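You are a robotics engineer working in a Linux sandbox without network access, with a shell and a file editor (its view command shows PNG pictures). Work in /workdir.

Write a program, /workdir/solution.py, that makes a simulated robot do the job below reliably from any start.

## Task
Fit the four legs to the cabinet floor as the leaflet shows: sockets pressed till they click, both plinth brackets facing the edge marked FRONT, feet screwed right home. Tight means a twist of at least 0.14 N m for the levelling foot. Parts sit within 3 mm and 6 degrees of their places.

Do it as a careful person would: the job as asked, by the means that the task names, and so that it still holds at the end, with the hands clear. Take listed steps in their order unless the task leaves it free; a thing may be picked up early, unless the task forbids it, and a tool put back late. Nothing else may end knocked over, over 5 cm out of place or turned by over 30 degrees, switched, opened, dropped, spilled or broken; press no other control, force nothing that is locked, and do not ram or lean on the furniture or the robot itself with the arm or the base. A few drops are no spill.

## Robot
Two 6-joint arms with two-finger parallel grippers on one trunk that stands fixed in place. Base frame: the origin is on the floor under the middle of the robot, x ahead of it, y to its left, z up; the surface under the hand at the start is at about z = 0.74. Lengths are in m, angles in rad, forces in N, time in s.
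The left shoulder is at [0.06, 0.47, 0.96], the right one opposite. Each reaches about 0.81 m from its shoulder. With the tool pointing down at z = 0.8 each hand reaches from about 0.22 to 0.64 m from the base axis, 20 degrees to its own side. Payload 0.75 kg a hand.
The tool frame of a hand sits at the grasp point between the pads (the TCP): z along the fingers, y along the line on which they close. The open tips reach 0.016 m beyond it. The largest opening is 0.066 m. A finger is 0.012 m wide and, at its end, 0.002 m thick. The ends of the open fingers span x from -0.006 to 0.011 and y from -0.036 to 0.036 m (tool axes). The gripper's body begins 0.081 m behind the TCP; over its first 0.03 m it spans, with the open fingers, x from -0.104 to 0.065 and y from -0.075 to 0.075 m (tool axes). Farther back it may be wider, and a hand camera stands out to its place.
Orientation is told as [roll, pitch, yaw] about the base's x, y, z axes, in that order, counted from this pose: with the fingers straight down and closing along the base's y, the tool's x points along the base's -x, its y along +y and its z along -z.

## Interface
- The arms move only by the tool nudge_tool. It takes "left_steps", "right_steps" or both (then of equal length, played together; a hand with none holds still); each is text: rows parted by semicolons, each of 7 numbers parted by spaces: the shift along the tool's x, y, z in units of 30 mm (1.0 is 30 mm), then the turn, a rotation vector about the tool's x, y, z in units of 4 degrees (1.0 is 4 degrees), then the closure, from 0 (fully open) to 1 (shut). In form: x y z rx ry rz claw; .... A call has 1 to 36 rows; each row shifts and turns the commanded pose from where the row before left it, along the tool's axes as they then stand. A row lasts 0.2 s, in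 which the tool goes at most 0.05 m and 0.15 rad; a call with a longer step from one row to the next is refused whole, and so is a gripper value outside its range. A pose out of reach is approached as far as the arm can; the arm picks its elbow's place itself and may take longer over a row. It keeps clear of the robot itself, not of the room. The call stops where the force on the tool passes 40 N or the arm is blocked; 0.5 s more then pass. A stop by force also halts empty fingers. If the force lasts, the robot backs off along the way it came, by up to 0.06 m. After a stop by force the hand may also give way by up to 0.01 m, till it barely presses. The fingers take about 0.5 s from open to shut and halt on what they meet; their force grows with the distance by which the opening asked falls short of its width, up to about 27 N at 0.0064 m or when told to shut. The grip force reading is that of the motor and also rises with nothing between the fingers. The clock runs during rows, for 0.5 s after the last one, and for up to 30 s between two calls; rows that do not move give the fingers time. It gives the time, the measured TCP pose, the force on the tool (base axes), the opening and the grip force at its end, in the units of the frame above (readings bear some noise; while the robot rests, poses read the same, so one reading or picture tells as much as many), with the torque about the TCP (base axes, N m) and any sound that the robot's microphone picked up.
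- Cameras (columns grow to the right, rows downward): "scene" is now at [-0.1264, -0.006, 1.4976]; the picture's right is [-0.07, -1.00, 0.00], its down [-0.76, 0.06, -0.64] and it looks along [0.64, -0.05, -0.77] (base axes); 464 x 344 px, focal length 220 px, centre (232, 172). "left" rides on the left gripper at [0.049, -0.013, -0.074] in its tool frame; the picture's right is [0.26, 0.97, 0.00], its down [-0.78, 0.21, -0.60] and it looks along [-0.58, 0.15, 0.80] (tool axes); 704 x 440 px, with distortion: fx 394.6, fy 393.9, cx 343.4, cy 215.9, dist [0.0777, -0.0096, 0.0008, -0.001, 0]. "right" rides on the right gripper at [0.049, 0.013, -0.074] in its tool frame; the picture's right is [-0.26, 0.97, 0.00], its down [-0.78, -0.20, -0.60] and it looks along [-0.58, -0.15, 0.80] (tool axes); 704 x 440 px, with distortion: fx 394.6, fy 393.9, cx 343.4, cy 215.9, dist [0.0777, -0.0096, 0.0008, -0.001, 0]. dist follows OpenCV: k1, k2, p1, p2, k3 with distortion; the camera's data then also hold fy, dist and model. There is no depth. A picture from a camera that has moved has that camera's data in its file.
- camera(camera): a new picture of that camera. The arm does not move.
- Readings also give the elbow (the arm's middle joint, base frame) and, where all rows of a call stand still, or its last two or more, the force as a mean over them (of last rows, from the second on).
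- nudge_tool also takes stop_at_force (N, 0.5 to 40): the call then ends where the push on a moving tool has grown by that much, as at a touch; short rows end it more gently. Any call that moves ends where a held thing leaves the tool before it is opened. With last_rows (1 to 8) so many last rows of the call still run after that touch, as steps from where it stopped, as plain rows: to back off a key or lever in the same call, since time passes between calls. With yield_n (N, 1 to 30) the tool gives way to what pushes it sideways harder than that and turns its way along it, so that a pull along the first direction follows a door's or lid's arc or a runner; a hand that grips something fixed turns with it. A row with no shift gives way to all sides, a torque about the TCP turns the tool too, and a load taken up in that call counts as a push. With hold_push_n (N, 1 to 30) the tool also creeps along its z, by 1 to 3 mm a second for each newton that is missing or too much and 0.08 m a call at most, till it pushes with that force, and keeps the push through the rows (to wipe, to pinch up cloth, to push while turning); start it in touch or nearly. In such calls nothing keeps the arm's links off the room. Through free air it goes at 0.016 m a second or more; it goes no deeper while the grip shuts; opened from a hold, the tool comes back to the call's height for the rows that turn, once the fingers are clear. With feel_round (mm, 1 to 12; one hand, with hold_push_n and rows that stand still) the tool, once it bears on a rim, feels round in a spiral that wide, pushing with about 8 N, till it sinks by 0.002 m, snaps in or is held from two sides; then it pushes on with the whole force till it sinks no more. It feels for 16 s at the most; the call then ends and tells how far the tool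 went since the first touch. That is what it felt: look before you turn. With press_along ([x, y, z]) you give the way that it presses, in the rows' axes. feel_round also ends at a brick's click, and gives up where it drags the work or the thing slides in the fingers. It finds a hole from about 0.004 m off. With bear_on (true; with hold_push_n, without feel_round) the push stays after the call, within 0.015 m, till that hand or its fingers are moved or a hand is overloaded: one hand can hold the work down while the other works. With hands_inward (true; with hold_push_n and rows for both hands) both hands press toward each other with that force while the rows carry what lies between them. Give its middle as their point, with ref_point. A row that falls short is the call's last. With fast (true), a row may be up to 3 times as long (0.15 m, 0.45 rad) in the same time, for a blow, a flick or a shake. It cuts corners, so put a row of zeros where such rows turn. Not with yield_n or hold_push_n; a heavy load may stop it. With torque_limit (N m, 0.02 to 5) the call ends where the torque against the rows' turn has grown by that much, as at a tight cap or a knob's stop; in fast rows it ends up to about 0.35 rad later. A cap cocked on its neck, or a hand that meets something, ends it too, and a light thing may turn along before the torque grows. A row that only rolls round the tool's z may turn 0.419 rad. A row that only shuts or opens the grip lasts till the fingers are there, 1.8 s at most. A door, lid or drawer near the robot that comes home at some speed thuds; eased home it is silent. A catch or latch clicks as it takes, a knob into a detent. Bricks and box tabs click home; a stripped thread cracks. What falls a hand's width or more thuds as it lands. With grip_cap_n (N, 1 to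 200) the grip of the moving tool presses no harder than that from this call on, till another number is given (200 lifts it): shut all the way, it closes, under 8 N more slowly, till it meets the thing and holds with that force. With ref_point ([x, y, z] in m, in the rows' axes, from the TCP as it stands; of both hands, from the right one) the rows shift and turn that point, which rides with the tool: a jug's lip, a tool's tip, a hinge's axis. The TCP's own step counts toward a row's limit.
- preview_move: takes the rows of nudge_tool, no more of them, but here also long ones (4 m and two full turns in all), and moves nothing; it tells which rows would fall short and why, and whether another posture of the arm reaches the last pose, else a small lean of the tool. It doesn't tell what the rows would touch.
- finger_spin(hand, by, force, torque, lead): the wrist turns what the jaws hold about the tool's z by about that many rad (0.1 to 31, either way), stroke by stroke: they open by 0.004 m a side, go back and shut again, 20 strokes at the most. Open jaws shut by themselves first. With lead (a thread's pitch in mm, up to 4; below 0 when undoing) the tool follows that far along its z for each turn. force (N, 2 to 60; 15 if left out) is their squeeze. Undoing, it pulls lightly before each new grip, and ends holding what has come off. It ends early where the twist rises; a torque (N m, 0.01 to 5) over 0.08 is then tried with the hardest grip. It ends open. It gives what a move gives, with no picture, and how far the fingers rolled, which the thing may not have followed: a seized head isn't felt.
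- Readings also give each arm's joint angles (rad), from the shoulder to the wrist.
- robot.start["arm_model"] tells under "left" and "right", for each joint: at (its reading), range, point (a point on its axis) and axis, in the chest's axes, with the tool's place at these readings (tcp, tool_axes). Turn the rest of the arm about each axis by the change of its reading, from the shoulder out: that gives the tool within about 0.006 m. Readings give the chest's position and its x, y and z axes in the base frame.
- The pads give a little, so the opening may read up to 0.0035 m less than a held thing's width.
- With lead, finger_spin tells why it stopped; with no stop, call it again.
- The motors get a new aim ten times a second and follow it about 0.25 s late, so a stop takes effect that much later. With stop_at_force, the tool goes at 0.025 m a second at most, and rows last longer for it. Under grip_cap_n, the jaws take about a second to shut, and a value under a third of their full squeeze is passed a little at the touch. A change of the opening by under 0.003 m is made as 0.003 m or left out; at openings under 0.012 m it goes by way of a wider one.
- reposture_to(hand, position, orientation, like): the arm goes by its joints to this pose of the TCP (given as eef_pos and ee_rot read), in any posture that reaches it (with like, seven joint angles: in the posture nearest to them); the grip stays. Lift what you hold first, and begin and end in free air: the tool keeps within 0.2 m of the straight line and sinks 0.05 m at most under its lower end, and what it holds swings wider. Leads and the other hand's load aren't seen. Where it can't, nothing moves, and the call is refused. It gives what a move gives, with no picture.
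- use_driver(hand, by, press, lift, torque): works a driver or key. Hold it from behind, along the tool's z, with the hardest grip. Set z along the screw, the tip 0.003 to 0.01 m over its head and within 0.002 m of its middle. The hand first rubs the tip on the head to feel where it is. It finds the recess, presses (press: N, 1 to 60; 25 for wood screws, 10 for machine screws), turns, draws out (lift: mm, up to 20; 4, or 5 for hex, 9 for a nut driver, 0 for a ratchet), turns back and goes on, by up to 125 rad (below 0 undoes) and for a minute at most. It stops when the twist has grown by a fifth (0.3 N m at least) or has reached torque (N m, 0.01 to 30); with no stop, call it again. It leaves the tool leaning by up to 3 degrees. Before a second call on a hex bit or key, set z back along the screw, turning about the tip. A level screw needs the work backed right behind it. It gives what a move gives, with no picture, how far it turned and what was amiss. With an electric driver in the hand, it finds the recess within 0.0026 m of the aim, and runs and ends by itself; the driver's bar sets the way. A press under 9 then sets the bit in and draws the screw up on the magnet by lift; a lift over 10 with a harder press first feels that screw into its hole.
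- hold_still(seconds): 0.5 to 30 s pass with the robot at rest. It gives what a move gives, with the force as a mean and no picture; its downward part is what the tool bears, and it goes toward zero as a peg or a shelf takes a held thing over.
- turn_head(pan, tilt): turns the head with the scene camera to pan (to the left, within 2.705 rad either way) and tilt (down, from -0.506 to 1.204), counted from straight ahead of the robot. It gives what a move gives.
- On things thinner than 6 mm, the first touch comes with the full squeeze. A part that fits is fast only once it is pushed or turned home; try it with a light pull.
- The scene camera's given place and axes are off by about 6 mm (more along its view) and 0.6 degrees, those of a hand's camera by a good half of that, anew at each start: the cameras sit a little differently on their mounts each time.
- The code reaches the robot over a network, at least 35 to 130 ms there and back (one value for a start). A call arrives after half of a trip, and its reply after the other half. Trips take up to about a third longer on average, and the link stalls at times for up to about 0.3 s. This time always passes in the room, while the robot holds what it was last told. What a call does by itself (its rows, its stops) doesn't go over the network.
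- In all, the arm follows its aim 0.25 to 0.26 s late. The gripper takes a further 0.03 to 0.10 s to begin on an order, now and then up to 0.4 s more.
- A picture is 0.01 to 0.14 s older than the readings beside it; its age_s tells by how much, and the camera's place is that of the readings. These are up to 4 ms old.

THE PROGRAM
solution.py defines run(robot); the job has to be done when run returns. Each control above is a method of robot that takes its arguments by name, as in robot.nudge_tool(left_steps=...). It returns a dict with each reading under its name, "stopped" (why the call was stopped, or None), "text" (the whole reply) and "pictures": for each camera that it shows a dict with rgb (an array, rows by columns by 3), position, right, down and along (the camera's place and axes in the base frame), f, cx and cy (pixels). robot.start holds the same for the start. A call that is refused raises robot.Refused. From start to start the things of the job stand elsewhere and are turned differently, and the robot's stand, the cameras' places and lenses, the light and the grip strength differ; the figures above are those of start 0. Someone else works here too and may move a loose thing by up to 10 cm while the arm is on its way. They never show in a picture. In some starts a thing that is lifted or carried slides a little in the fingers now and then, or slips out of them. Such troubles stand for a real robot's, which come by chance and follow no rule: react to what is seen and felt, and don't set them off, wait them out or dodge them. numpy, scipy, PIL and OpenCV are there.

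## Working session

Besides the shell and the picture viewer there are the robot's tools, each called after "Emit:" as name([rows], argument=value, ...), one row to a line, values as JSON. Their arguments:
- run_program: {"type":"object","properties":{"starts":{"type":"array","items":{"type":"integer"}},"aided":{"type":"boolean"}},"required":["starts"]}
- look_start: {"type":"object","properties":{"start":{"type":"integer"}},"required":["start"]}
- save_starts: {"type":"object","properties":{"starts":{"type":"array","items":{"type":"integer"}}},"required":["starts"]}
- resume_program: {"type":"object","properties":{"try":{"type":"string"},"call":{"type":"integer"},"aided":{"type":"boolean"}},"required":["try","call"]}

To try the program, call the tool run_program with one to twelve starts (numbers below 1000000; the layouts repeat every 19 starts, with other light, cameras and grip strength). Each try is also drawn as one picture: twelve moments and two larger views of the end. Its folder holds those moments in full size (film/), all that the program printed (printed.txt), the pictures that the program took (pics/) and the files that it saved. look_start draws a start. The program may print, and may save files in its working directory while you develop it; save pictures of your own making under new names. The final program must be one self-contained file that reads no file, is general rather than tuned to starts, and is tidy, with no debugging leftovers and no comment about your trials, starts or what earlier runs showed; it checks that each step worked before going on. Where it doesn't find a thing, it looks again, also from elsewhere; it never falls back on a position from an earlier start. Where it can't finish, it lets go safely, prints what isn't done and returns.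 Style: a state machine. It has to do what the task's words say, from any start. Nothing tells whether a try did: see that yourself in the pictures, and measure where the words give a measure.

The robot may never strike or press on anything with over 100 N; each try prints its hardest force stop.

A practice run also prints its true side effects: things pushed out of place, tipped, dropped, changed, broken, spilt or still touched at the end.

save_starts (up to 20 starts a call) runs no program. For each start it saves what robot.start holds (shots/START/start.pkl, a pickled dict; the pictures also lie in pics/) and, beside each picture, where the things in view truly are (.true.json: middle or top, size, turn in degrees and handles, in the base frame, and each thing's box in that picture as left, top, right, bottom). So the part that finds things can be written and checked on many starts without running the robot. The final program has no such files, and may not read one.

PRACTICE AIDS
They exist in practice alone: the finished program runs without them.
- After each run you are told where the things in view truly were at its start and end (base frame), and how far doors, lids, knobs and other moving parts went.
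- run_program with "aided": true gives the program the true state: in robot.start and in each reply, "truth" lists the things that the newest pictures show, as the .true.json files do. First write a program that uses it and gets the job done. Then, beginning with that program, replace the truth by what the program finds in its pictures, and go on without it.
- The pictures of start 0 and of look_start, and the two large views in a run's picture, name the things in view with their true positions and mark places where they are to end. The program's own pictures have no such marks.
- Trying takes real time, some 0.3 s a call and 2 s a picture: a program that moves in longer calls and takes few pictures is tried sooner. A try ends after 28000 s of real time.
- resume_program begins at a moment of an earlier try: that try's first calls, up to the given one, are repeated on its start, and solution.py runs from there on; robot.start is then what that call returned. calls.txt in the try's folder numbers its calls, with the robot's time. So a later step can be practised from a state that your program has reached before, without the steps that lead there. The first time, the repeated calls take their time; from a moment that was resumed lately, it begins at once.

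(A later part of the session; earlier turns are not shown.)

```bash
        return places[best]
E
python3 - <<'E'
def sub(path,old,new):
    s=open(path).read(); assert s.count(old)==1,(path,old,s.count(old)); open(path,'w').write(s.replace(old,new))
sub('/workdir/src/10_geometry.py','''def spread(''','''def slid(pose, seen):
    """The pose slid and turned over the table to where it was seen, at its own height and lean."""
    turn = exp_rot((0, 0, yaw_of(seen[:3, :3] @ pose[:3, :3].T)))
    return frame((*seen[:2, 3], pose[2, 3]), turn @ pose[:3, :3])


def spread(''')
sub('/workdir/src/00_head.py','import cv2','import copy\n\nimport cv2')
E
cat > src/70_job.py <<'E'
# ----------------------------------------------------------------------------
# The job, as a state machine: each state is a method that returns the next one
# ----------------------------------------------------------------------------

# Hand poses for the left arm, mirrored for the right: x, y, z, yaw, tilt.
FLOOR_VIEWS = [(-0.20, 0.11, 0.20, -10, 0), (-0.15, 0.10, 0.13, -35, 0), (-0.12, 0.13, 0.10, -10, 18),
               (-0.15, 0.04, 0.10, 25, 0), (-0.05, 0.14, 0.12, -65, 10)]
STOCK_VIEWS = [(0.27, 0.21, 0.96, 0, 0), (0.27, 0.36, 0.96, 0, 0), (0.45, 0.35, 0.96, 0, 0), (0.45, 0.21, 0.96, 0, 0)]
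SEARCH_VIEWS = [(0.22, 0.07, 0.96, 0, 0), (0.38, 0.07, 0.96, 0, 0), (0.20, 0.30, 0.98, 0, -10), (0.22, 0.50, 0.96, 0, 0),
                (0.42, 0.50, 0.96, 0, 0), (0.56, 0.30, 0.96, 0, 0)]
PARKED = (0.28, 0.36, 0.98, 0, 0)
EMPTY_HEIGHT = 0.865
TIGHT = 0.25
MOST_SETBACKS = 30


def view_for(arm, view, origin=(0, 0, 0)):
    x, y, z, yaw, tilt = view
    return arm.within_reach(tool_at(np.add(origin, (x, arm.sign * y, z)), arm.sign * yaw * DEG, tilt * DEG), 0.95)


class Dropped(Exception):
    """The part has left the fingers."""


class Stuck(Exception):
    """The job cannot go on."""


class Job:
    """arm is the arm at work and part what it works on. While that is held, grip is the tool's
    pose in the part's frame, place its goal on the floor, and leg that goal's leg, if it is a seat."""

    def __init__(self, robot):
        self.robot = robot
        self.arms = [Arm(robot, "left"), Arm(robot, "right")]
        self.bench = self.origin = None
        self.arm = self.part = self.grip = self.place = self.leg = None
        self.holding = self.drawn = False
        self.trouble = np.array([0.3, 0.3, TABLE_HEIGHT])
        self.setbacks = 0

    def run(self):
        state = self.survey
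        try:
            while state:
                log("== STATE", state.__name__, self.part and self.part.kind.name, self.arm and self.arm.side, self.leg)  #dbg
                if getattr(self.robot, "truth", None): log("truth", [(t["name"][-6:], *t["centre"], t["yaw"] + 90, t["tilt"]) for t in self.robot.truth if self.part and self.part.kind.name in t["name"]])  #dbg
                self.checkpoint(state)  #dbg
                try:
                    state = state()
                except Dropped:
                    state = self.recover
        except (Stuck, self.robot.Refused) as reason:
            print("Stopping:", reason)
            log(traceback.format_exc())  #dbg
        self.withdraw()
        self.report()

    def checkpoint(self, state):  #dbg
        robot, self.robot = self.robot, None  #dbg
        for arm in self.arms: arm.robot = None  #dbg
        if state.__name__ in ("choose", "recover"): keep("job", (state.__name__, snapshot(self)))  #dbg
        self.robot = robot  #dbg
        for arm in self.arms: arm.robot = robot  #dbg

    def setback(self, what):
        print("Setback:", what)
        log("SETBACK", what)  #dbg
        self.setbacks += 1
        if self.setbacks > MOST_SETBACKS:
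            raise Stuck("too many setbacks")

    # States

    def survey(self):
        """Finds the floor with the head camera, then calibrates each arm on it."""
        for arm in self.arms:
            arm.move(view_for(arm, PARKED))
        picture, floor = self.overview()
        self.bench = Bench(Survey(self.arms, floor), find_leaflet(picture))
        for arm in self.arms:
            mounted, seen = False, 0
            for view in FLOOR_VIEWS:
                arm.move(view_for(arm, view, self.bench.floor[:3, 3]))
                mounted = mounted or arm.find_mount()
                seen += self.bench.sight_floor(arm, arm.look())
            self.park(arm)
            if not mounted or seen < len(FLOOR_VIEWS) - 1:
                self.setback("the %s hand's camera did not find the floor or its fingers" % arm.side)
                return self.survey
        self.origin = self.bench.floor
        return self.take_stock

    def take_stock(self):
        """Looks for the missing parts, beginning where the trouble was, and at last for toppled ones too."""
        first = not self.bench.known
        for toppled in ([False, True] if first else [True]):
            views = [(arm, view_for(arm, view)) for arm in self.arms for view in STOCK_VIEWS + SEARCH_VIEWS * toppled]
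            if toppled:
                views.sort(key=lambda entry: np.linalg.norm(entry[1][:2, 3] + (0.12, 0) - self.trouble[:2]))
            for arm, view in views:
                if not self.bench.missing():
                    return self.choose
                self.travel(arm, view)
                self.bench.take_stock(arm.look(), toppled)
        if self.bench.missing():
            raise Stuck("not found: " + ", ".join(kind.name for kind in self.bench.missing()))
        return self.choose

    def choose(self):
        """Takes the steps in the leaflet's order, each with the part, hand and grip that come easiest."""
        bench = self.bench
        self.part = next((part for part in bench.parts if part.leg and not part.fast), None)
        if self.part:
            return self.tighten if self.part.kind is FOOT else self.press_home
        if not self.drawn and all(bench.fitted(SOCKET, leg) for leg in FRONT_LEGS):
            return self.draw_floor
        kind = next((kind for kind in KINDS if self.open_legs(kind)), None)
        if kind is None:
            return self.return_floor
        if not bench.loose(kind):
            return self.take_stock
        routes = self.routes(kind, [part for part in bench.loose(kind) if bench.on_floor([part.middle[:2]])[0]])
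        ways = [(*routes.take(part.pose, bench.terrain(without=[part])), part) for part in bench.loose(kind)]
        cost, self.arm, self.grip, self.part = min(ways, key=lambda way: way[0] + 15 * apart(way[3].pose, bench.floor))
        log("chosen", kind.name, self.arm.side, round(cost, 1), xyz(self.part.pose), "tilt", round(np.arccos(-self.grip[2, 2]) / DEG))  #dbg
        if cost == np.inf:
            raise Stuck("no way to take a " + kind.name)
        return self.pick

    def pick(self):
        """Finds the part again from just above it, takes it and lifts it clear."""
        arm, part, bench = self.arm, self.part, self.bench
        for _ in range(3):
            expected = part.pose
            self.travel(arm, self.viewpoint(part, self.grip))
            picture = arm.look()
            if not bench.confirm(picture, part):
                return self.lose(part, "a %s is not where it was" % part.kind.name)
            if apart(expected, part.pose) < 0.01:
                break
        if part.racked:
            others = [other for other in bench.loose() if other.racked and other is not part and apart(other.pose, part.pose) < 0.2]
            bench.square_rack([part] + [other for other in others if bench.confirm(picture, other, count=400)])
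        if effort(arm, part.pose @ self.grip[None], bench.terrain(without=[part]))[0] == np.inf:
            self.setback("a %s needs another grip" % part.kind.name)
            return self.choose
        if not self.close_on(arm, part, self.grip):
            return self.lose(part, "the fingers did not get hold of a " + part.kind.name)
        self.grip = nudged(self.grip, gap(part.pose @ self.grip, arm.pose) * (1, 0, 1, 0, 1, 0))
        bench.known.remove(part)
        bench.pockets += [bench.pocket(part)] * part.racked
        self.holding, self.place = True, None
        arm.move(raised(arm.pose, 0.012 + part.racked * STEM_LENGTH), speed=0.06)
        self.check_hold()
        return self.carry

    def carry(self):
        """Brings the part over its next place, and from there measures both it and the floor."""
        arm, kind, bench = self.arm, self.part.kind, self.bench
        for _ in range(5):
            if self.place is None or not self.feasible():
                cost, self.place, self.leg = self.routes(kind).put(arm, self.grip)
                log("place", round(cost, 1), self.leg, xyz(self.place))  #dbg
                if cost == np.inf:
                    self.setback("a %s cannot be put anywhere as it is held" % kind.name)
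                    self.place, self.leg = inverse(bench.floor) @ self.part.pose, None
                    return self.set_down
            self.travel(arm, self.above_place())
            picture = arm.look()
            self.measure_grip(picture)
            picture.screens.append((kind.shape, inverse(arm.mount) @ inverse(self.grip), 0.002))
            if self.track_floor(arm, picture) and apart(arm.pose, self.above_place()) < 0.016 and self.feasible():
                self.check_support(picture)
                return self.insert if self.leg else self.set_down
        raise Stuck("the place for a %s could not be measured" % kind.name)

    def set_down(self):
        """Stands the part down, for the other hand or for another grip."""
        arm, part = self.arm, self.part
        target = self.bench.floor @ self.place @ self.grip
        if apart(arm.pose, target) > 0.04:
            self.travel(arm, raised(target, 0.02 + part.racked * STEM_LENGTH))
        arm.line_up(target, inverse(self.grip)[:3, 3], (0.010, 0.007, 0.004), 0.002)
        self.check_hold()
        arm.press(raised(target, -0.004), 0)
        log("down", f6(gap(self.bench.floor @ self.place, arm.pose @ inverse(self.grip))), arm.force)  #dbg
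        pose = slid(self.bench.floor @ self.place, arm.pose @ inverse(self.grip))
        self.bench.known.append(Part(part.kind, pose, part.racked and pose[2, 3] < part.pose[2, 3] + 0.004, 1.0))
        self.let_go(arm)
        return self.choose

    def insert(self):
        """Slides the part into its seat and presses it home."""
        arm, part, kind = self.arm, self.part, self.part.kind
        target = self.bench.floor @ self.place @ self.grip
        entry = raised(target, kind.lead - 0.009)
        heights = kind.lead + np.arange(0.011, 0.002, -0.002)
        arm.line_up(target, moved(inverse(self.grip), (0, 0, kind.corners[:, 2].min())), heights, 0.0008)
        self.check_hold()
        clicks = arm.clicks
        arm.follow(entry, speed=0.03)
        if self.height_over(entry) > 0.004:
            arm.press(entry, 7)
        self.check_hold()
        if self.height_over(entry) > 0.005:
            self.setback("a %s did not enter its seat" % kind.name)
            arm.follow(raised(target, kind.lead + 0.02), speed=0.05)
            return self.carry
        arm.follow(target, speed=0.04)
        part.fast = self.bear_down(kind, target, clicks) and kind is not FOOT
        part.leg, part.racked, part.place = self.leg, False, on_leg(self.leg, kind.seat, yaw_of(self.place))
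        self.bench.known.append(part)
        self.let_go(arm)
        part.fast = part.fast or (kind is SOCKET and arm.clicks > clicks)
        return self.choose

    def press_home(self):
        """Takes a part that is not yet home anew, and presses it again."""
        part = self.part
        self.setback("a %s is not home" % part.kind.name)
        if not self.take_hold(part):
            return self.lose(part, "a %s is not in its seat" % part.kind.name)
        clicks = self.arm.clicks
        part.fast = self.bear_down(part.kind, part.pose @ self.grip, clicks)
        self.let_go(self.arm)
        part.fast = part.fast or (part.kind is SOCKET and self.arm.clicks > clicks)
        return self.choose

    def draw_floor(self):
        """Draws the floor nearer by its front sockets, with both hands."""
        bench = self.bench
        for arm, leg in zip(self.arms, FRONT_LEGS):
            if not self.take_hold(bench.fitted(SOCKET, leg), arm):
                raise Stuck("a front socket could not be taken hold of")
        floor, goal = bench.floor, bench.work_place(self.arms)
        holds = {arm: inverse(floor) @ arm.pose for arm in self.arms}
        count = int((apart(floor, goal) + 0.2 * abs(yaw_of(goal) - yaw_of(floor))) / 0.007) + 2
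        for arm in self.arms:
            arm.anchor()
        move_together({arm: [raised(blend(floor, goal, (k + 1) / count) @ hold, -0.002) for k in range(count)]
                       for arm, hold in holds.items()})
        reached = blend(*(arm.pose @ inverse(hold) for arm, hold in holds.items()), 0.5)
        log("drawn", xyz(goal), xyz(reached))  #dbg
        bench.survey.loosen(5, 2, reached)
        for arm in self.arms:
            self.let_go(arm)
        self.drawn = apart(reached, goal) < 0.015
        if not self.drawn:
            self.setback("the floor did not come along")
        return self.choose

    def tighten(self):
        """Screws a foot in till the twist rises, and checks that it has gone all the way down."""
        foot = self.part
        if not self.take_hold(foot):
            return self.lose(foot, "a foot is not in its tube")
        arm, rolled, stops = self.arm, 0.0, 0
        for _ in range(5):
            reply = arm.read(self.robot.finger_spin(hand=arm.side, by=31, force=15, torque=TIGHT, lead=THREAD_PITCH))
            rolled += abs(reply.get("fingers rolled", 0.0))
            stops = stops + 1 if "twist" in (reply["stopped"] or "") else 0
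            if stops == 2:
                break
        log("spun", rolled, f6(gap(foot.pose @ self.grip, arm.pose)))  #dbg
        self.let_go(arm)
        foot.place = on_leg(foot.leg, FOOT.seat - THREAD_LENGTH)
        proud = self.side_view(arm, foot)[2]
        foot.fast = stops == 2 and proud < 0.003
        if not foot.fast:
            foot.place = raised(foot.place, np.clip(proud, 0, THREAD_LENGTH))
            self.setback("a foot is not right home")
        return self.choose

    def return_floor(self):
        """Pushes the floor back to where it lay, with two fingertips on its front edge."""
        arm, bench = self.arms[self.origin[1, 3] < 0], self.bench
        self.travel(arm, view_for(arm, FLOOR_VIEWS[0], bench.floor[:3, 3]))
        self.track_floor(arm, arm.look())
        floor = bench.floor
        way = moved(inverse(floor), self.origin[:3, 3])
        if way[0] > 0.04:
            way[0] -= 0.015
            way[1] = np.clip(way[1], -0.15 * way[0], 0.15 * way[0])

            def pusher(offset, tilt):
                return floor @ tool_at(np.add((-FLOOR_HALF[0], 0, -0.009), offset), 0, tilt * DEG) @ frame(-FINGERTIP)

            start = pusher((-0.016, 0, 0), 4)
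            self.travel(arm, raised(start, 0.035))
            arm.line_up(start, FINGERTIP, (0.016, 0.006, 0), 0)
            arm.follow(pusher((0, 0, 0), 4), pusher(way * (1, 1, 0), 4 + 150 * way[0]), speed=0.04)
            pushed = moved(inverse(floor) @ arm.pose, FINGERTIP) + (FLOOR_HALF[0], 0, 0)
            bench.survey.loosen(8, 4, floor @ frame(pushed))
            arm.move(shifted(arm.pose, (-0.012, 0, 0.01)), shifted(arm.pose, (-0.012, 0, 0.04)), speed=0.08)
        return self.square_brackets

    def square_brackets(self):
        """The brackets turn freely on their tubes: two fingertips on the plate set each square to the front."""
        for arm, leg in zip(self.arms, FRONT_LEGS):
            bracket = self.bench.fitted(BRACKET, leg)
            for _ in range(4):
                askew = self.side_view(arm, bracket)[5]
                bracket.fast = abs(askew) < 2 * DEG
                if bracket.fast:
                    break
                face = bracket.pose @ tool_at((BRACKET.corners[:, 0].min(), 0, 0.007), 0, 30 * DEG) @ frame(-FINGERTIP)
                ahead = self.bench.floor[:3, 0]
                arm.grip(0.034)
                arm.move(shifted(face, -0.03 * ahead))
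                for distance in (0.02, 0.014):
                    arm.move(shifted(face, -distance * ahead))
                arm.follow(shifted(face, 0.004 * ahead), speed=0.02)
                log("squared", f6(gap(face, arm.pose)), arm.force)  #dbg
                arm.follow(shifted(face, -0.02 * ahead), speed=0.04)
                arm.grip(FULL_OPENING)
        return None

    def recover(self):
        """Opens the hand that has lost its part, and goes looking for that."""
        self.holding = False
        self.trouble = self.arm.pose[:3, 3]
        self.setback("a %s slipped out" % self.part.kind.name)
        self.arm.grip(FULL_OPENING)
        self.bench.forget(self.trouble, 0.1)
        return self.take_stock

    # Steps that the states share

    def open_legs(self, kind):
        return [leg for leg in kind.legs if not self.bench.fitted(kind, leg) and (self.drawn or leg in FRONT_LEGS)]

    def routes(self, kind, without=()):
        return Routes(self.arms, self.bench.terrain(without=without), kind, self.bench.floor, self.open_legs(kind))

    def lose(self, part, why):
        """Gives up what was known round a part that is not as expected."""
        self.setback(why)
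        self.trouble, part.leg = part.middle, None
        self.bench.forget(self.trouble, 0.4 if part.racked else 0.12)
        self.bench.pockets = [] if part.racked else self.bench.pockets
        return self.take_stock

    def overview(self):
        """A picture of the head camera and the floor's pose in it; the head turns till it is found."""
        for pan, tilt in (None, None), (0, 0.85), (0.25, 0.7), (-0.25, 1.0):
            if pan is not None:
                self.robot.turn_head(pan=pan, tilt=tilt)
            picture = Picture(self.robot.camera(camera="scene")["pictures"]["scene"])
            floor = find_floor(picture)
            if floor is not None:
                return picture, floor
        raise Stuck("the cabinet floor was not found")

    def track_floor(self, arm, picture):
        """Measures the floor in the arm's picture. If it is not there, it is sought from farther off, and False returned."""
        bench = self.bench
        bench.survey.loosen(2, 0.6)
        if bench.sight_floor(arm, picture):
            return True
        self.setback("the floor is not where it was")
        self.travel(arm, view_for(arm, PARKED))
        bench.survey.loosen(15, 3, self.overview()[1])
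        for view in FLOOR_VIEWS[:2]:
            self.travel(arm, raised(view_for(arm, view, bench.floor[:3, 3]), 0.04))
            again = arm.look()
            again.screens = picture.screens
            bench.sight_floor(arm, again)
        return False

    def park(self, arm):
        parked = view_for(arm, PARKED)
        if arm.claw < 1 and (abs(arm.pose[1, 3]) < 0.3 or arm.pose[2, 3] < 0.93):
            arm.move(*way_over(arm, parked, self.bench.terrain(0.016), HAND, EMPTY_HEIGHT))

    def travel(self, arm, target):
        """Takes an arm over everything to the target, after the other one has made way."""
        self.park(self.arms[arm is self.arms[0]])
        points = np.vstack([HAND, moved(inverse(self.grip), self.part.kind.corners)]) if self.holding else HAND
        if apart(arm.pose, target) < 0.03 and np.linalg.norm(gap(arm.pose, target)[3:]) < 10 * DEG:
            arrived = arm.move(target)
        else:
            arrived = arm.move(*way_over(arm, target, self.bench.terrain(0.016), points, 0 if self.holding else EMPTY_HEIGHT))
        self.check_hold()
        if not arrived:
            self.setback("the %s arm was stopped on its way" % arm.side)
            arm.move(raised(arm.pose, 0.04))
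            self.travel(arm, target)

    def viewpoint(self, part, grip):
        """Where the open hand stands clear above a part, and has it in full view."""
        target = part.pose @ grip
        rise = moved(part.pose, part.kind.corners)[:, 2].max() + 0.016 - moved(target, HAND)[:, 2].min()
        view = target @ frame((0.012, 0, -rise))
        view = raised(view, target[2, 3] + rise - view[2, 3])
        return raised(view, max(0.014 - self.bench.terrain().clearance(view, HAND), 0))

    def close_on(self, arm, part, grip):
        """Comes down round a part and shuts the fingers; if they do not find it, they open and rise again."""
        target = part.pose @ grip
        arm.move(raised(target, 0.014), speed=0.1)
        if apart(arm.pose, raised(target, 0.014)) < 0.009:
            arm.move(raised(target, 0.005))
            arm.move(target)
            if apart(arm.pose, target) > 0.002:
                arm.move(target)
        log("close_on", f6(gap(target, arm.pose)))  #dbg
        if apart(arm.pose, target) < 0.004:
            arm.grip(0)
            if -0.004 < arm.opening - part.kind.width < 0.002:
                return True
        arm.grip(FULL_OPENING)
        arm.move(raised(arm.pose, 0.05), speed=0.1)
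        return False

    def take_hold(self, part, arm=None):
        """Grips a fitted part as uprightly as an arm can; a foot dead on its axis, for turning."""
        kind, bench = part.kind, self.bench
        grips = np.array([tool_at((0, 0, -0.002), turn * DEG) for turn in ALL_ROUND]) if kind is FOOT else kind.grips
        terrain = bench.terrain(without=[part])
        costs = {one: effort(one, part.pose @ grips, terrain) + 2 * kind.misfit(grips) for one in ([arm] if arm else self.arms)}
        self.arm = arm = min(costs, key=lambda one: costs[one].min())
        self.grip = grips[costs[arm].argmin()]
        if costs[arm].min() == np.inf:
            raise Stuck("a fitted %s is out of reach" % kind.name)
        for _ in range(3):
            self.travel(arm, self.viewpoint(part, self.grip))
            picture = arm.look()
            if self.track_floor(arm, picture):
                break
        fit = bench.examine(picture, bench.fitted(kind, part.leg), 1.5, 1, height=3)
        log("hold", kind.name, round(fit.match, 2), int(fit.support), f6(gap(part.pose, fit.seen)))  #dbg
        shot(picture, "hold", [(kind.shape, fit.pose)])  #dbg
        return fit.match > 0.5 and self.close_on(arm, part, self.grip)

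    def let_go(self, arm):
        self.holding = False
        arm.grip(FULL_OPENING)
        arm.move(raised(arm.pose, 0.025), speed=0.08)

    def check_hold(self):
        if self.holding and self.arm.opening < self.part.kind.width - 0.008:
            raise Dropped

    def above_place(self):
        return raised(self.bench.floor @ self.place @ self.grip, 0.02 + (self.part.kind.lead if self.leg else 0))

    def feasible(self):
        tool = self.bench.floor @ self.place @ self.grip
        return effort(self.arm, tool[None], self.bench.terrain())[0] + (self.part.kind.misfit(self.grip) if self.leg else 0) < np.inf

    def measure_grip(self, picture):
        """Finds how the part lies between the fingers; it may have slid along them or swung round their line."""
        arm, kind = self.arm, self.part.kind
        pads = transport(self.grip @ frame(PAD))
        turn = transport(frame(kind.centre))[:, 5] * (4 if kind is BRACKET else 1) * DEG
        for wider in (1, 3):
            sigma = np.r_[2.5e-3 * wider, 0.7e-3, 2.5e-3 * wider, 1 * DEG, 3 * DEG * wider, 0.5 * DEG]
            doubt = pads @ np.diag(sigma ** 2) @ pads.T + np.outer(turn, turn)
            fit = locate(picture, kind.shape, inverse(arm.mount) @ inverse(self.grip), doubt, 1500 * wider)
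            log("held", kind.name, round(fit.match, 2), int(fit.support), f6(gap(inverse(self.grip), arm.mount @ fit.pose)), arm.opening)  #dbg
            if fit.match > 0.7:
                break
        shot(picture, "held", [(kind.shape, fit.pose)])  #dbg
        if fit.match > 0.5:
            self.grip = inverse(arm.mount @ fit.pose)

    def check_support(self, picture):
        """Centres the place on the part that is to take the held one."""
        if self.leg and self.part.kind is not SOCKET:
            support = self.bench.fitted(SOCKET if self.part.kind is TUBE else TUBE, self.leg)
            fit = self.bench.examine(picture, support, 1.0, 0.5, height=0.5, count=300)
            log("support", round(fit.match, 2), int(fit.support), f6(gap(support.pose, fit.seen)))  #dbg
            shot(picture, "support", [(support.kind.shape, fit.pose)])  #dbg

    def height_over(self, target):
        height = self.arm.pose[2, 3] - target[2, 3]
        log("height", f6(np.r_[self.arm.pose[:3, 3] - target[:3, 3], gap(target, self.arm.pose)[3:]]), self.arm.force, self.arm.clicks)  #dbg
        return height

    def bear_down(self, kind, target, clicks):
        """Presses harder and harder till a socket clicks, or another part is all the way down."""
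        arm = self.arm
        for push in kind.pushes:
            steady = arm.press(target, push)
            home = self.height_over(target) < 0.002
            home = arm.clicks > clicks if kind is SOCKET else home
            if home or not steady:
                break
        arm.press(target, 0)
        return home

    def side_view(self, arm, part):
        """Looks at a fitted part from the front, and gives the twist by which it is off its place."""
        bench = self.bench
        for offset, tilt in ((-0.085, 0, 0.045), 20), ((-0.06, 0, 0.06), 10):
            view = arm.within_reach(part.pose @ tool_at(offset, 0, tilt * DEG), 0.95)
            self.travel(arm, raised(view, max(0.012 - bench.terrain().clearance(view, HAND), 0)))
            picture = arm.look()
            if self.track_floor(arm, picture):
                fit = bench.examine(picture, bench.fitted(part.kind, part.leg), 0.7, 8, height=5 if part.kind is FOOT else 1)
                log("side", part.kind.name, round(fit.match, 2), int(fit.support), f6(gap(part.pose, fit.seen)))  #dbg
                shot(picture, "side", [(part.kind.shape, fit.pose)])  #dbg
                if fit.match > 0.55:
                    return gap(part.pose, fit.seen)
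        return np.full(6, np.inf)

    def withdraw(self):
        """Sets down what is held, and takes both hands clear."""
        if self.holding:
            self.arm.move(raised(self.arm.pose, -0.15), speed=0.025, stop_at_force=4)
        for arm in self.arms:
            if arm.claw > 0:
                self.let_go(arm)
        for arm in self.arms if self.bench else []:
            self.park(arm)

    def report(self):
        undone = ["%s of the %s %s leg" % (kind.name, "front" if leg[0] < 0 else "back", "left" if leg[1] > 0 else "right")
                  for kind in KINDS for leg in kind.legs if not (self.bench and getattr(self.bench.fitted(kind, leg), "fast", False))]
        print("Not done: " + ", ".join(undone) if undone else "All four legs are fitted.")


def run(robot):
    robot = Tap(robot)  #dbg
    Job(robot).run()
E
python3 - <<'E'
def sub(path,old,new):
    s=open(path).read(); assert s.count(old)==1,(path,old,s.count(old)); open(path,'w').write(s.replace(old,new))
sub('/workdir/src/50_kinds.py','THREAD_PITCH,','FINGERTIP = np.array([-0.0014, 0, 0.016])\nTHREAD_PITCH,')
sub('/workdir/src/40_arm.py','def follow(self, *targets, speed=0.2):','def follow(self, *targets, speed=0.2, **options):')
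sub('/workdir/src/40_arm.py','return self.send(rows + [STILL])','return self.send(rows + [STILL], **options)')
sub('/workdir/src/40_arm.py','def move(self, *targets, speed=0.2):','def move(self, *targets, **options):')
sub('/workdir/src/40_arm.py','self.follow(*targets, speed=speed)','self.follow(*targets, **options)')
open('/workdir/dev/debug.py','a').write('''
import io
def _named(): return {**{k.name:k for k in KINDS},'FLOOR':FLOOR,'LEAFLET':LEAFLET,'POCKET':POCKET,**{'c'+c.__name__:c for c in (Job,Arm,Bench,Survey,Part)}}
def snapshot(job):
    names={id(v):k for k,v in _named().items()}; cls=(Job,Arm,Bench,Survey,Part); seen={}
    def enc(o):
        if id(o) in names and not isinstance(o,(int,float,str)): return ('@',names[id(o)])
        if isinstance(o,cls):
            if id(o) in seen: return ('&',seen[id(o)])
            seen[id(o)]=n=len(seen); return ('#',n,'c'+type(o).__name__,{k:enc(v) for k,v in o.__dict__.items()})
        if isinstance(o,list): return ('[',[enc(v) for v in o])
        if isinstance(o,tuple): return ('(',[enc(v) for v in o])
        return ('=',o)
    return enc(job)
def restore(data):
    names=_named(); seen={}
    def dec(e):
        if e[0]=='@': return names[e[1]]
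        if e[0]=='&': return seen[e[1]]
        if e[0]=='#':
            o=seen[e[1]]=object.__new__(names[e[2]])
            for k,v in e[3].items(): setattr(o,k,dec(v))
            return o
        if e[0]=='[': return [dec(v) for v in e[1]]
        if e[0]=='(': return tuple(dec(v) for v in e[1])
        return e[1]
    return dec(data)
''')
E
python3 build.py dev && python3 -m pyflakes solution.py 2>&1 | head; cat > tmp/t4.py <<'E'
import sys; sys.path.insert(0,'dev')
from lib import *
class S: pass
for s in (0,3,5,15,16):
    b=None; t0=time.time()
    for f in sorted(glob.glob(f'runs/021_start{s}/k*_scan.pkl')):
        d,side,mount,F,tr=pickle.load(open(f,'rb')); pic=revive(d); pic.screens=[(finger_shape(0.066),inverse(mount),0.0007)]
        if b is None: sv=S(); sv.floor=F; b=Bench(sv,None)
        b.take_stock(pic)
    r=S(); r.start=start(s); arms=[Arm(r,'left'),Arm(r,'right')]
    print(s,'%.1f'%(time.time()-t0),[(p.kind.name[0],round(p.merit,2)) for p in b.parts],[round(yaw_of(p.pose)/DEG,1) for p in b.parts if p.racked][0],xyz(b.work_place(arms)))
E
python3 tmp/t4.py | sed 's/np.float64//g; s/[()]//g'
```

```text
dev 1868 lines
python3.13: No module named pyflakes
0 8.4 ['s', 0.88, 's', 0.92, 'b', 0.91, 'b', 0.96, 's', 0.81, 't', 0.91, 't', 0.89, 'f', 0.84, 'f', 0.69, 't', 0.92, 't', 0.91, 'f', 0.87, 'f', 0.76] 22.0 [0.41, -0.02, 0.7587, 3.0, 0.0]
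3 6.0 ['b', 0.89, 'b', 0.88, 's', 0.86, 's', 0.87, 's', 0.91, 's', 0.7, 't', 0.91, 't', 0.91, 't', 0.86, 'f', 0.8, 't', 0.87, 'f', 0.85, 'f', 0.82, 'f', 0.87] -1.2 [0.41, -0.05, 0.7563, 12.0, 0.0]
5 7.7 ['b', 0.89, 's', 0.86, 'b', 0.94, 's', 0.77, 't', 0.86, 't', 0.89, 't', 0.78, 't', 0.87, 'f', 0.87, 'f', 0.79, 'f', 0.84, 'f', 0.86] -2.4 [0.41, -0.02, 0.7575, 3.0, 0.0]
15 5.0 ['s', 0.87, 's', 0.91, 'b', 0.88, 's', 0.71, 's', 0.88, 'b', 0.91, 't', 0.81, 't', 0.89, 't', 0.78, 't', 0.69, 'f', 0.86, 'f', 0.82, 'f', 0.87, 'f', 0.79] 11.8 [0.41, -0.02, 0.7582, 3.0, 0.0]
16 5.0 ['s', 0.9, 'b', 0.89, 'b', 0.88, 's', 0.94, 's', 0.69, 's', 0.9, 't', 0.89, 't', 0.91, 't', 0.87, 'f', 0.85, 't', 0.86, 'f', 0.8, 'f', 0.83, 'f', 0.63] 6.2 [0.41, -0.05, 0.7586, 12.0, 0.0]
```

```bash
cd /workdir && ls && wc -l src/*.py dev/*.py && cat src/00_head.py src/10_geometry.py src/20_shapes.py src/22_models.py
```

```text
build.py
dev
mont.py
pics
runs
shots
solution.py
src
start0
tmp
    12 src/00_head.py
   118 src/10_geometry.py
    85 src/20_shapes.py
   124 src/22_models.py
   275 src/30_vision.py
   229 src/40_arm.py
    65 src/45_survey.py
    71 src/50_kinds.py
   109 src/55_planner.py
   169 src/60_bench.py
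   527 src/70_job.py
    63 dev/debug.py
    63 dev/lib.py
    40 dev/old.py
   113 dev/parts.py
    30 dev/u.py
    30 dev/x0.py
   151 dev/xp.py
  2274 total
"""Fits the four legs to the cabinet floor: sockets, tubes, plinth brackets, then feet.

The hand cameras measure everything against edge models of the parts. The floor itself
serves to calibrate the arms, and is drawn nearer for the legs that are out of reach.
"""

import copy

import cv2
import numpy as np
from scipy.spatial import ConvexHull
from scipy.spatial.transform import Rotation
# ----------------------------------------------------------------------------
# Rigid-body helpers
# ----------------------------------------------------------------------------

DEG = np.pi / 180
UP = np.array([0.0, 0.0, 1.0])
TOOL_DOWN = np.diag([-1.0, 1.0, -1.0])


def unit(v):
    v = np.asarray(v, float)
    return v / np.maximum(np.linalg.norm(v, axis=-1, keepdims=True), 1e-12)


def wrap(angle, period=2 * np.pi):
    return (angle + period / 2) % period - period / 2


def exp_rot(vector):
    return cv2.Rodrigues(np.array(vector, float))[0]


def log_rot(matrix):
    return Rotation.from_matrix(matrix).as_rotvec()


def nearest_rotation(matrix):
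    u, _, vt = np.linalg.svd(matrix)
    return u @ vt


def frame(position=(0, 0, 0), rotation=None):
    pose = np.eye(4)
    pose[:3, 3] = position
    if rotation is not None:
        pose[:3, :3] = rotation
    return pose


def upright(x=0.0, y=0.0, z=0.0, yaw=0.0):
    return frame((x, y, z), exp_rot((0, 0, yaw)))


def tool_at(position, yaw=0.0, tilt=0.0):
    """A tool that points down, or forward by its tilt, and faces the way of its yaw."""
    return frame(position, exp_rot((0, 0, yaw)) @ exp_rot((0, -tilt, 0)) @ TOOL_DOWN)


def inverse(pose):
    return frame(-pose[:3, :3].T @ pose[:3, 3], pose[:3, :3].T)


def moved(pose, points):
    return np.asarray(points, float) @ pose[:3, :3].T + pose[:3, 3]


def shifted(pose, offset):
    """The pose shifted along the axes it is given in."""
    return frame(pose[:3, 3] + offset, pose[:3, :3])


def raised(pose, height):
    return shifted(pose, height * UP)


def apart(pose, other):
    return np.linalg.norm(pose[:3, 3] - other[:3, 3])


def nudged(pose, twist):
    """The pose shifted and turned along its own axes."""
    return pose @ frame(twist[:3], exp_rot(twist[3:]))


def gap(pose, other):
    """The twist that takes pose to other, in the axes of pose."""
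    step = inverse(pose) @ other
    return np.r_[step[:3, 3], log_rot(step[:3, :3])]


def transport(pose):
    """The matrix that turns a twist in the axes of a pose into one in the axes it is given in."""
    turn = pose[:3, :3]
    return np.block([[turn, np.cross(pose[:3, 3], turn.T).T], [np.zeros((3, 3)), turn]])


def blend(pose, other, share):
    return nudged(pose, share * gap(pose, other))


def yaw_of(pose):
    return np.arctan2(pose[1, 0] - pose[0, 1], pose[0, 0] + pose[1, 1])


def lean_of(pose):
    return np.arccos(np.clip(pose[2, 2], -1, 1))


def levelled(pose, z=None):
    return upright(pose[0, 3], pose[1, 3], pose[2, 3] if z is None else z, yaw_of(pose))


def slid(pose, seen):
    """The pose slid and turned over the table to where it was seen, at its own height and lean."""
    turn = exp_rot((0, 0, yaw_of(seen[:3, :3] @ pose[:3, :3].T)))
    return frame((*seen[:2, 3], pose[2, 3]), turn @ pose[:3, :3])


def spread(shift, height, lean, turn):
    """Standard deviations of a pose: sideways and up in mm, lean and turn in degrees."""
    return np.array([shift / 1e3, shift / 1e3, height / 1e3, lean * DEG, lean * DEG, turn * DEG])


def doubt_of(sigma, pivot=(0, 0, 0)):
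    """The covariance of a twist whose parts are independent about a pivot."""
    carry = transport(frame(pivot))
    return carry @ np.diag(np.square(sigma)) @ carry.T

# ----------------------------------------------------------------------------
# Edge models of the parts
# ----------------------------------------------------------------------------

class Shape:
    """Sampled edges of a thing, and the convex solids that can hide them.

    An edge's side is +1 where the thing's own colour lies to the left of it, seen
    from above; otherwise the side is worked out from the silhouette."""

    def __init__(self, colour):
        self.colour = colour
        self.points, self.tangents, self.sides = [], [], []
        self.solids, self.corners, self.barrels = [], [], []

    def edge(self, points, tangents, side=0):
        self.points.append(points)
        self.tangents.append(np.broadcast_to(unit(tangents), points.shape))
        self.sides.append(np.full(len(points), side))

    def line(self, a, b, count, side=0):
        a, b = np.array(a, float), np.array(b, float)
        self.edge(a + np.outer((np.arange(count) + 0.5) / count, b - a), b - a, side)

    def arc(self, radius, z, count, centre=(0, 0), span=(0, 2 * np.pi), side=0):
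        a = span[0] + (span[1] - span[0]) * (np.arange(count) + 0.5) / count
        self.edge(np.c_[centre[0] + radius * np.cos(a), centre[1] + radius * np.sin(a), np.full(count, z)],
                  np.c_[-np.sin(a), np.cos(a), np.zeros(count)], side)

    def rectangle(self, xs, ys, z, counts, side=0):
        corners = [(xs[0], ys[0], z), (xs[1], ys[0], z), (xs[1], ys[1], z), (xs[0], ys[1], z)]
        for i in range(4):
            self.line(corners[i], corners[(i + 1) % 4], counts[i % 2], side)

    def hull(self, corners):
        planes = np.unique(ConvexHull(corners).equations.round(7), axis=0)
        self.solids.append(planes)
        self.corners.append(np.array(corners))

    def prism(self, polygon, zs):
        self.hull([(x, y, z) for x, y in polygon for z in zs])

    def box(self, xs, ys, zs, counts, solid=True):
        if solid:
            self.prism([(x, y) for x in xs for y in ys], zs)
        for z in zs:
            self.rectangle(xs, ys, z, counts)
        for x in xs:
            for y in ys:
                self.line((x, y, zs[0]), (x, y, zs[1]), counts[2])

    def cylinder(self, radius, zs, counts, centre=(0, 0), rims=(0, 1), solid=True):
        if solid:
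            self.prism(ring_points(radius, np.arange(32) * np.pi / 16) + centre, zs)
        for i in rims:
            self.arc(radius, zs[i], counts[0], centre)
        self.barrels.append((np.array(centre, float), radius, zs, counts[1]))

    def samples(self, eye):
        """All edge samples, with the outlines of the cylinders as seen from the eye."""
        extra = Shape(self.colour)
        for centre, radius, zs, count in self.barrels:
            offset = eye[:2] - centre
            half = np.arccos(min(radius / np.linalg.norm(offset), 1.0))
            for a in np.arctan2(offset[1], offset[0]) + np.array([half, -half]):
                x, y = centre + radius * np.array([np.cos(a), np.sin(a)])
                extra.line((x, y, zs[0]), (x, y, zs[1]), count)
        return (np.vstack(self.points + extra.points), np.vstack(self.tangents + extra.tangents),
                np.concatenate(self.sides + extra.sides))

    def blocks(self, eye, points, length=1.0, margin=0.0):
        """Whether the sight lines from the eye to the points pass through the shape."""
        hit = np.zeros(len(points), bool)
        rays = points - eye
        for planes in self.solids:
            depth = planes[:, :3] @ eye + planes[:, 3] - margin
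            rate = rays @ planes[:, :3].T
            rate[np.abs(rate) < 1e-12] = 1e-12
            cross = -depth / rate
            enter = np.where(rate < 0, cross, 0.0).max(1)
            leave = np.where(rate > 0, cross, length).min(1)
            hit |= np.maximum(enter, 0) < np.minimum(leave, length)
        return hit


# Every part's frame has its origin on the leg's axis, in the face that it rests on when fitted.
# The floor's frame lies in the middle of its top, with x pointing away from the FRONT edge.
FLOOR_HALF = (0.140, 0.182)
FLOOR_THICK = 0.018
LABEL_X, LABEL_HALF = (-0.134, -0.0895), 0.0597
LEG_X, LEG_Y = 0.085, 0.135
PEG_X, PEG_Y, PEG_LENGTH = 0.026, 0.016, 0.011
SOCKET_TOP = 0.030
TENON_LENGTH, FLANGE_TOP, TUBE_TOP = 0.024, 0.010, 0.0616
STEM_LENGTH, DISC_TOP = 0.0277, 0.014
BRACKET_TOP = 0.015
RACK_TOP = 0.028
CORNERS = [(1, 1), (1, -1), (-1, 1), (-1, -1)]


def ring_points(radius, angles):
    return np.c_[radius * np.cos(angles), radius * np.sin(angles)]


def floor_shape():
    shape = Shape("white")
    shape.rectangle((-FLOOR_HALF[0], FLOOR_HALF[0]), (-FLOOR_HALF[1], FLOOR_HALF[1]), 0, (40, 50), 1)
    shape.rectangle(LABEL_X, (-LABEL_HALF, LABEL_HALF), 0, (8, 20), -1)
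    for a, b in CORNERS:
        for c, d in CORNERS:
            shape.arc(0.0047, 0, 12, (a * LEG_X + c * PEG_X, b * LEG_Y + d * PEG_Y), side=-1)
    shape.corners.append(np.array([(a * FLOOR_HALF[0], b * FLOOR_HALF[1], 0) for a, b in CORNERS]))
    return shape


def leaflet_shape():
    """The card that leans back on the table; its frame lies in the middle of its lower edge."""
    shape = Shape("white")
    half, rise = np.array([0, 0.212, 0]), 0.304 * np.array([np.sin(33 * DEG), 0, np.cos(33 * DEG)])
    outline = [half, -half, rise - half, rise + half]
    for i in range(4):
        shape.line(outline[i], outline[(i + 1) % 4], 25, 1)
    for k in range(12):
        shape.corners.append(np.array([w * half + (k + step) / 12 * rise for w in (1, -1) for step in (0, 1)]))
    return shape


def pocket_shape():
    """The piece of the rack round one of its pockets."""
    shape = Shape("wood")
    shape.prism([(0.04 * a, 0.04 * b) for a, b in CORNERS], (0, RACK_TOP))
    return shape


def socket_shape():
    shape = Shape("black")
    boss, mouth, pocket, plate, chamfer = 0.0201, 0.014, 0.01243, 0.005, 0.0015
    shape.box((-0.038, 0.038), (-0.028, 0.028), (0.0003, plate - 0.0003), (24, 18, 0))
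    shape.box((-boss, boss), (-boss, boss), (plate, SOCKET_TOP), (16, 16, 8), solid=False)
    wall = [(boss, plate), (boss, SOCKET_TOP), (mouth, SOCKET_TOP), (pocket, SOCKET_TOP - chamfer), (pocket, plate)]
    for quarter in range(4):
        shape.hull(moved(upright(yaw=quarter * np.pi / 2), [(x, w * x, z) for x, z in wall for w in (1, -1)]))
    shape.prism([(a * boss, b * boss) for a, b in CORNERS], (plate, SOCKET_TOP - 2 * chamfer))
    shape.corners += [np.array([(a * PEG_X, b * PEG_Y, -PEG_LENGTH)]) for a, b in CORNERS]
    shape.rectangle((-mouth, mouth), (-mouth, mouth), SOCKET_TOP, (10, 10))
    shape.rectangle((-pocket, pocket), (-pocket, pocket), SOCKET_TOP - chamfer, (10, 10), 1)
    return shape


def tube_shape():
    shape = Shape("black")
    shape.box((-0.012, 0.012), (-0.012, 0.012), (0.001 - TENON_LENGTH, 0), (8, 8, 8))
    shape.cylinder(0.020, (0, FLANGE_TOP - 0.0005), (48, 3))
    shape.cylinder(0.016, (FLANGE_TOP, TUBE_TOP - 0.0007), (48, 24), solid=False)
    shape.prism(ring_points(0.016, np.arange(32) * np.pi / 16), (FLANGE_TOP, TUBE_TOP - 0.0018))
    for eighth in range(8):
        angles = (eighth + np.linspace(0, 1, 5)) * np.pi / 4
        shape.hull([(x, y, TUBE_TOP - drop) for radius, drop in ((0.016, 0.0025), (0.016, 0.0007), (0.0153, 0))
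                    for x, y in ring_points(radius, angles)])
    shape.arc(0.013, TUBE_TOP, 36)
    shape.arc(0.0114, TUBE_TOP - 0.00155, 48, side=1)
    return shape


def foot_shape():
    shape = Shape("grey")
    shape.cylinder(0.026, (0.0015, DISC_TOP - 0.0015), (60, 4))
    shape.cylinder(0.0245, (0, DISC_TOP), (60, 0))
    shape.cylinder(0.0097, (0.001 - STEM_LENGTH, 0), (16, 10), rims=(0,))
    return shape


def bracket_shape():
    shape = Shape("orange")
    inner, outer, neck, gap_angle = 0.0165, 0.021, 0.0076, 46 * DEG
    back, face, half = -0.028, -0.0324, 0.0238
    neck_angle, heights = np.arcsin(neck / outer), (0, BRACKET_TOP)
    for z in heights:
        shape.arc(inner, z, 36, span=(gap_angle, 2 * np.pi - gap_angle))
        shape.arc(outer, z, 18, span=(gap_angle, np.pi - neck_angle))
        shape.arc(outer, z, 18, span=(np.pi + neck_angle, 2 * np.pi - gap_angle))
        for y in (neck, -neck):
            shape.line((-outer, y, z), (back, y, z), 3)
    cuts = np.linspace(gap_angle, 2 * np.pi - gap_angle, 13)
    for a, b in zip(cuts, cuts[1:]):
        shape.prism(np.vstack([ring_points(outer, np.linspace(a, b, 4)), ring_points(inner + 0.0003, [a, b])]), heights)
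    for radius in (inner, outer):
        for x, y in ring_points(radius, [gap_angle, -gap_angle]):
            shape.line((x, y, 0), (x, y, BRACKET_TOP), 5)
    shape.prism([(x, y) for x in (back, -inner - 0.001) for y in (-neck, neck)], heights)
    shape.box((face, back), (-half, half), heights, (1, 18, 5))
    return shape


def finger_shape(opening):
    """Both fingers in the tool's frame: their sharp outer edges, and their bulk as far back as the camera sees."""
    shape = Shape("black")
    for w in (1, -1):
        tip = np.array([(x, w * (opening / 2 + y), 0.016) for x in (-0.0014, 0.0083) for y in (0, 0.0021)])
        root = np.array([(x, w * (opening / 2 + y), -0.035) for x in (-0.0196, 0.0187) for y in (0.005, 0.0239)])
        shape.hull(np.vstack([tip, tip + 1.6 * (root - tip)]))
        shape.line(tip[0], tip[2], 8)
        shape.line(tip[0], root[0], 30)
        shape.line(tip[3], root[3], 30)
    return shape



FLOOR, LEAFLET, POCKET = floor_shape(), leaflet_shape(), pocket_shape()
```

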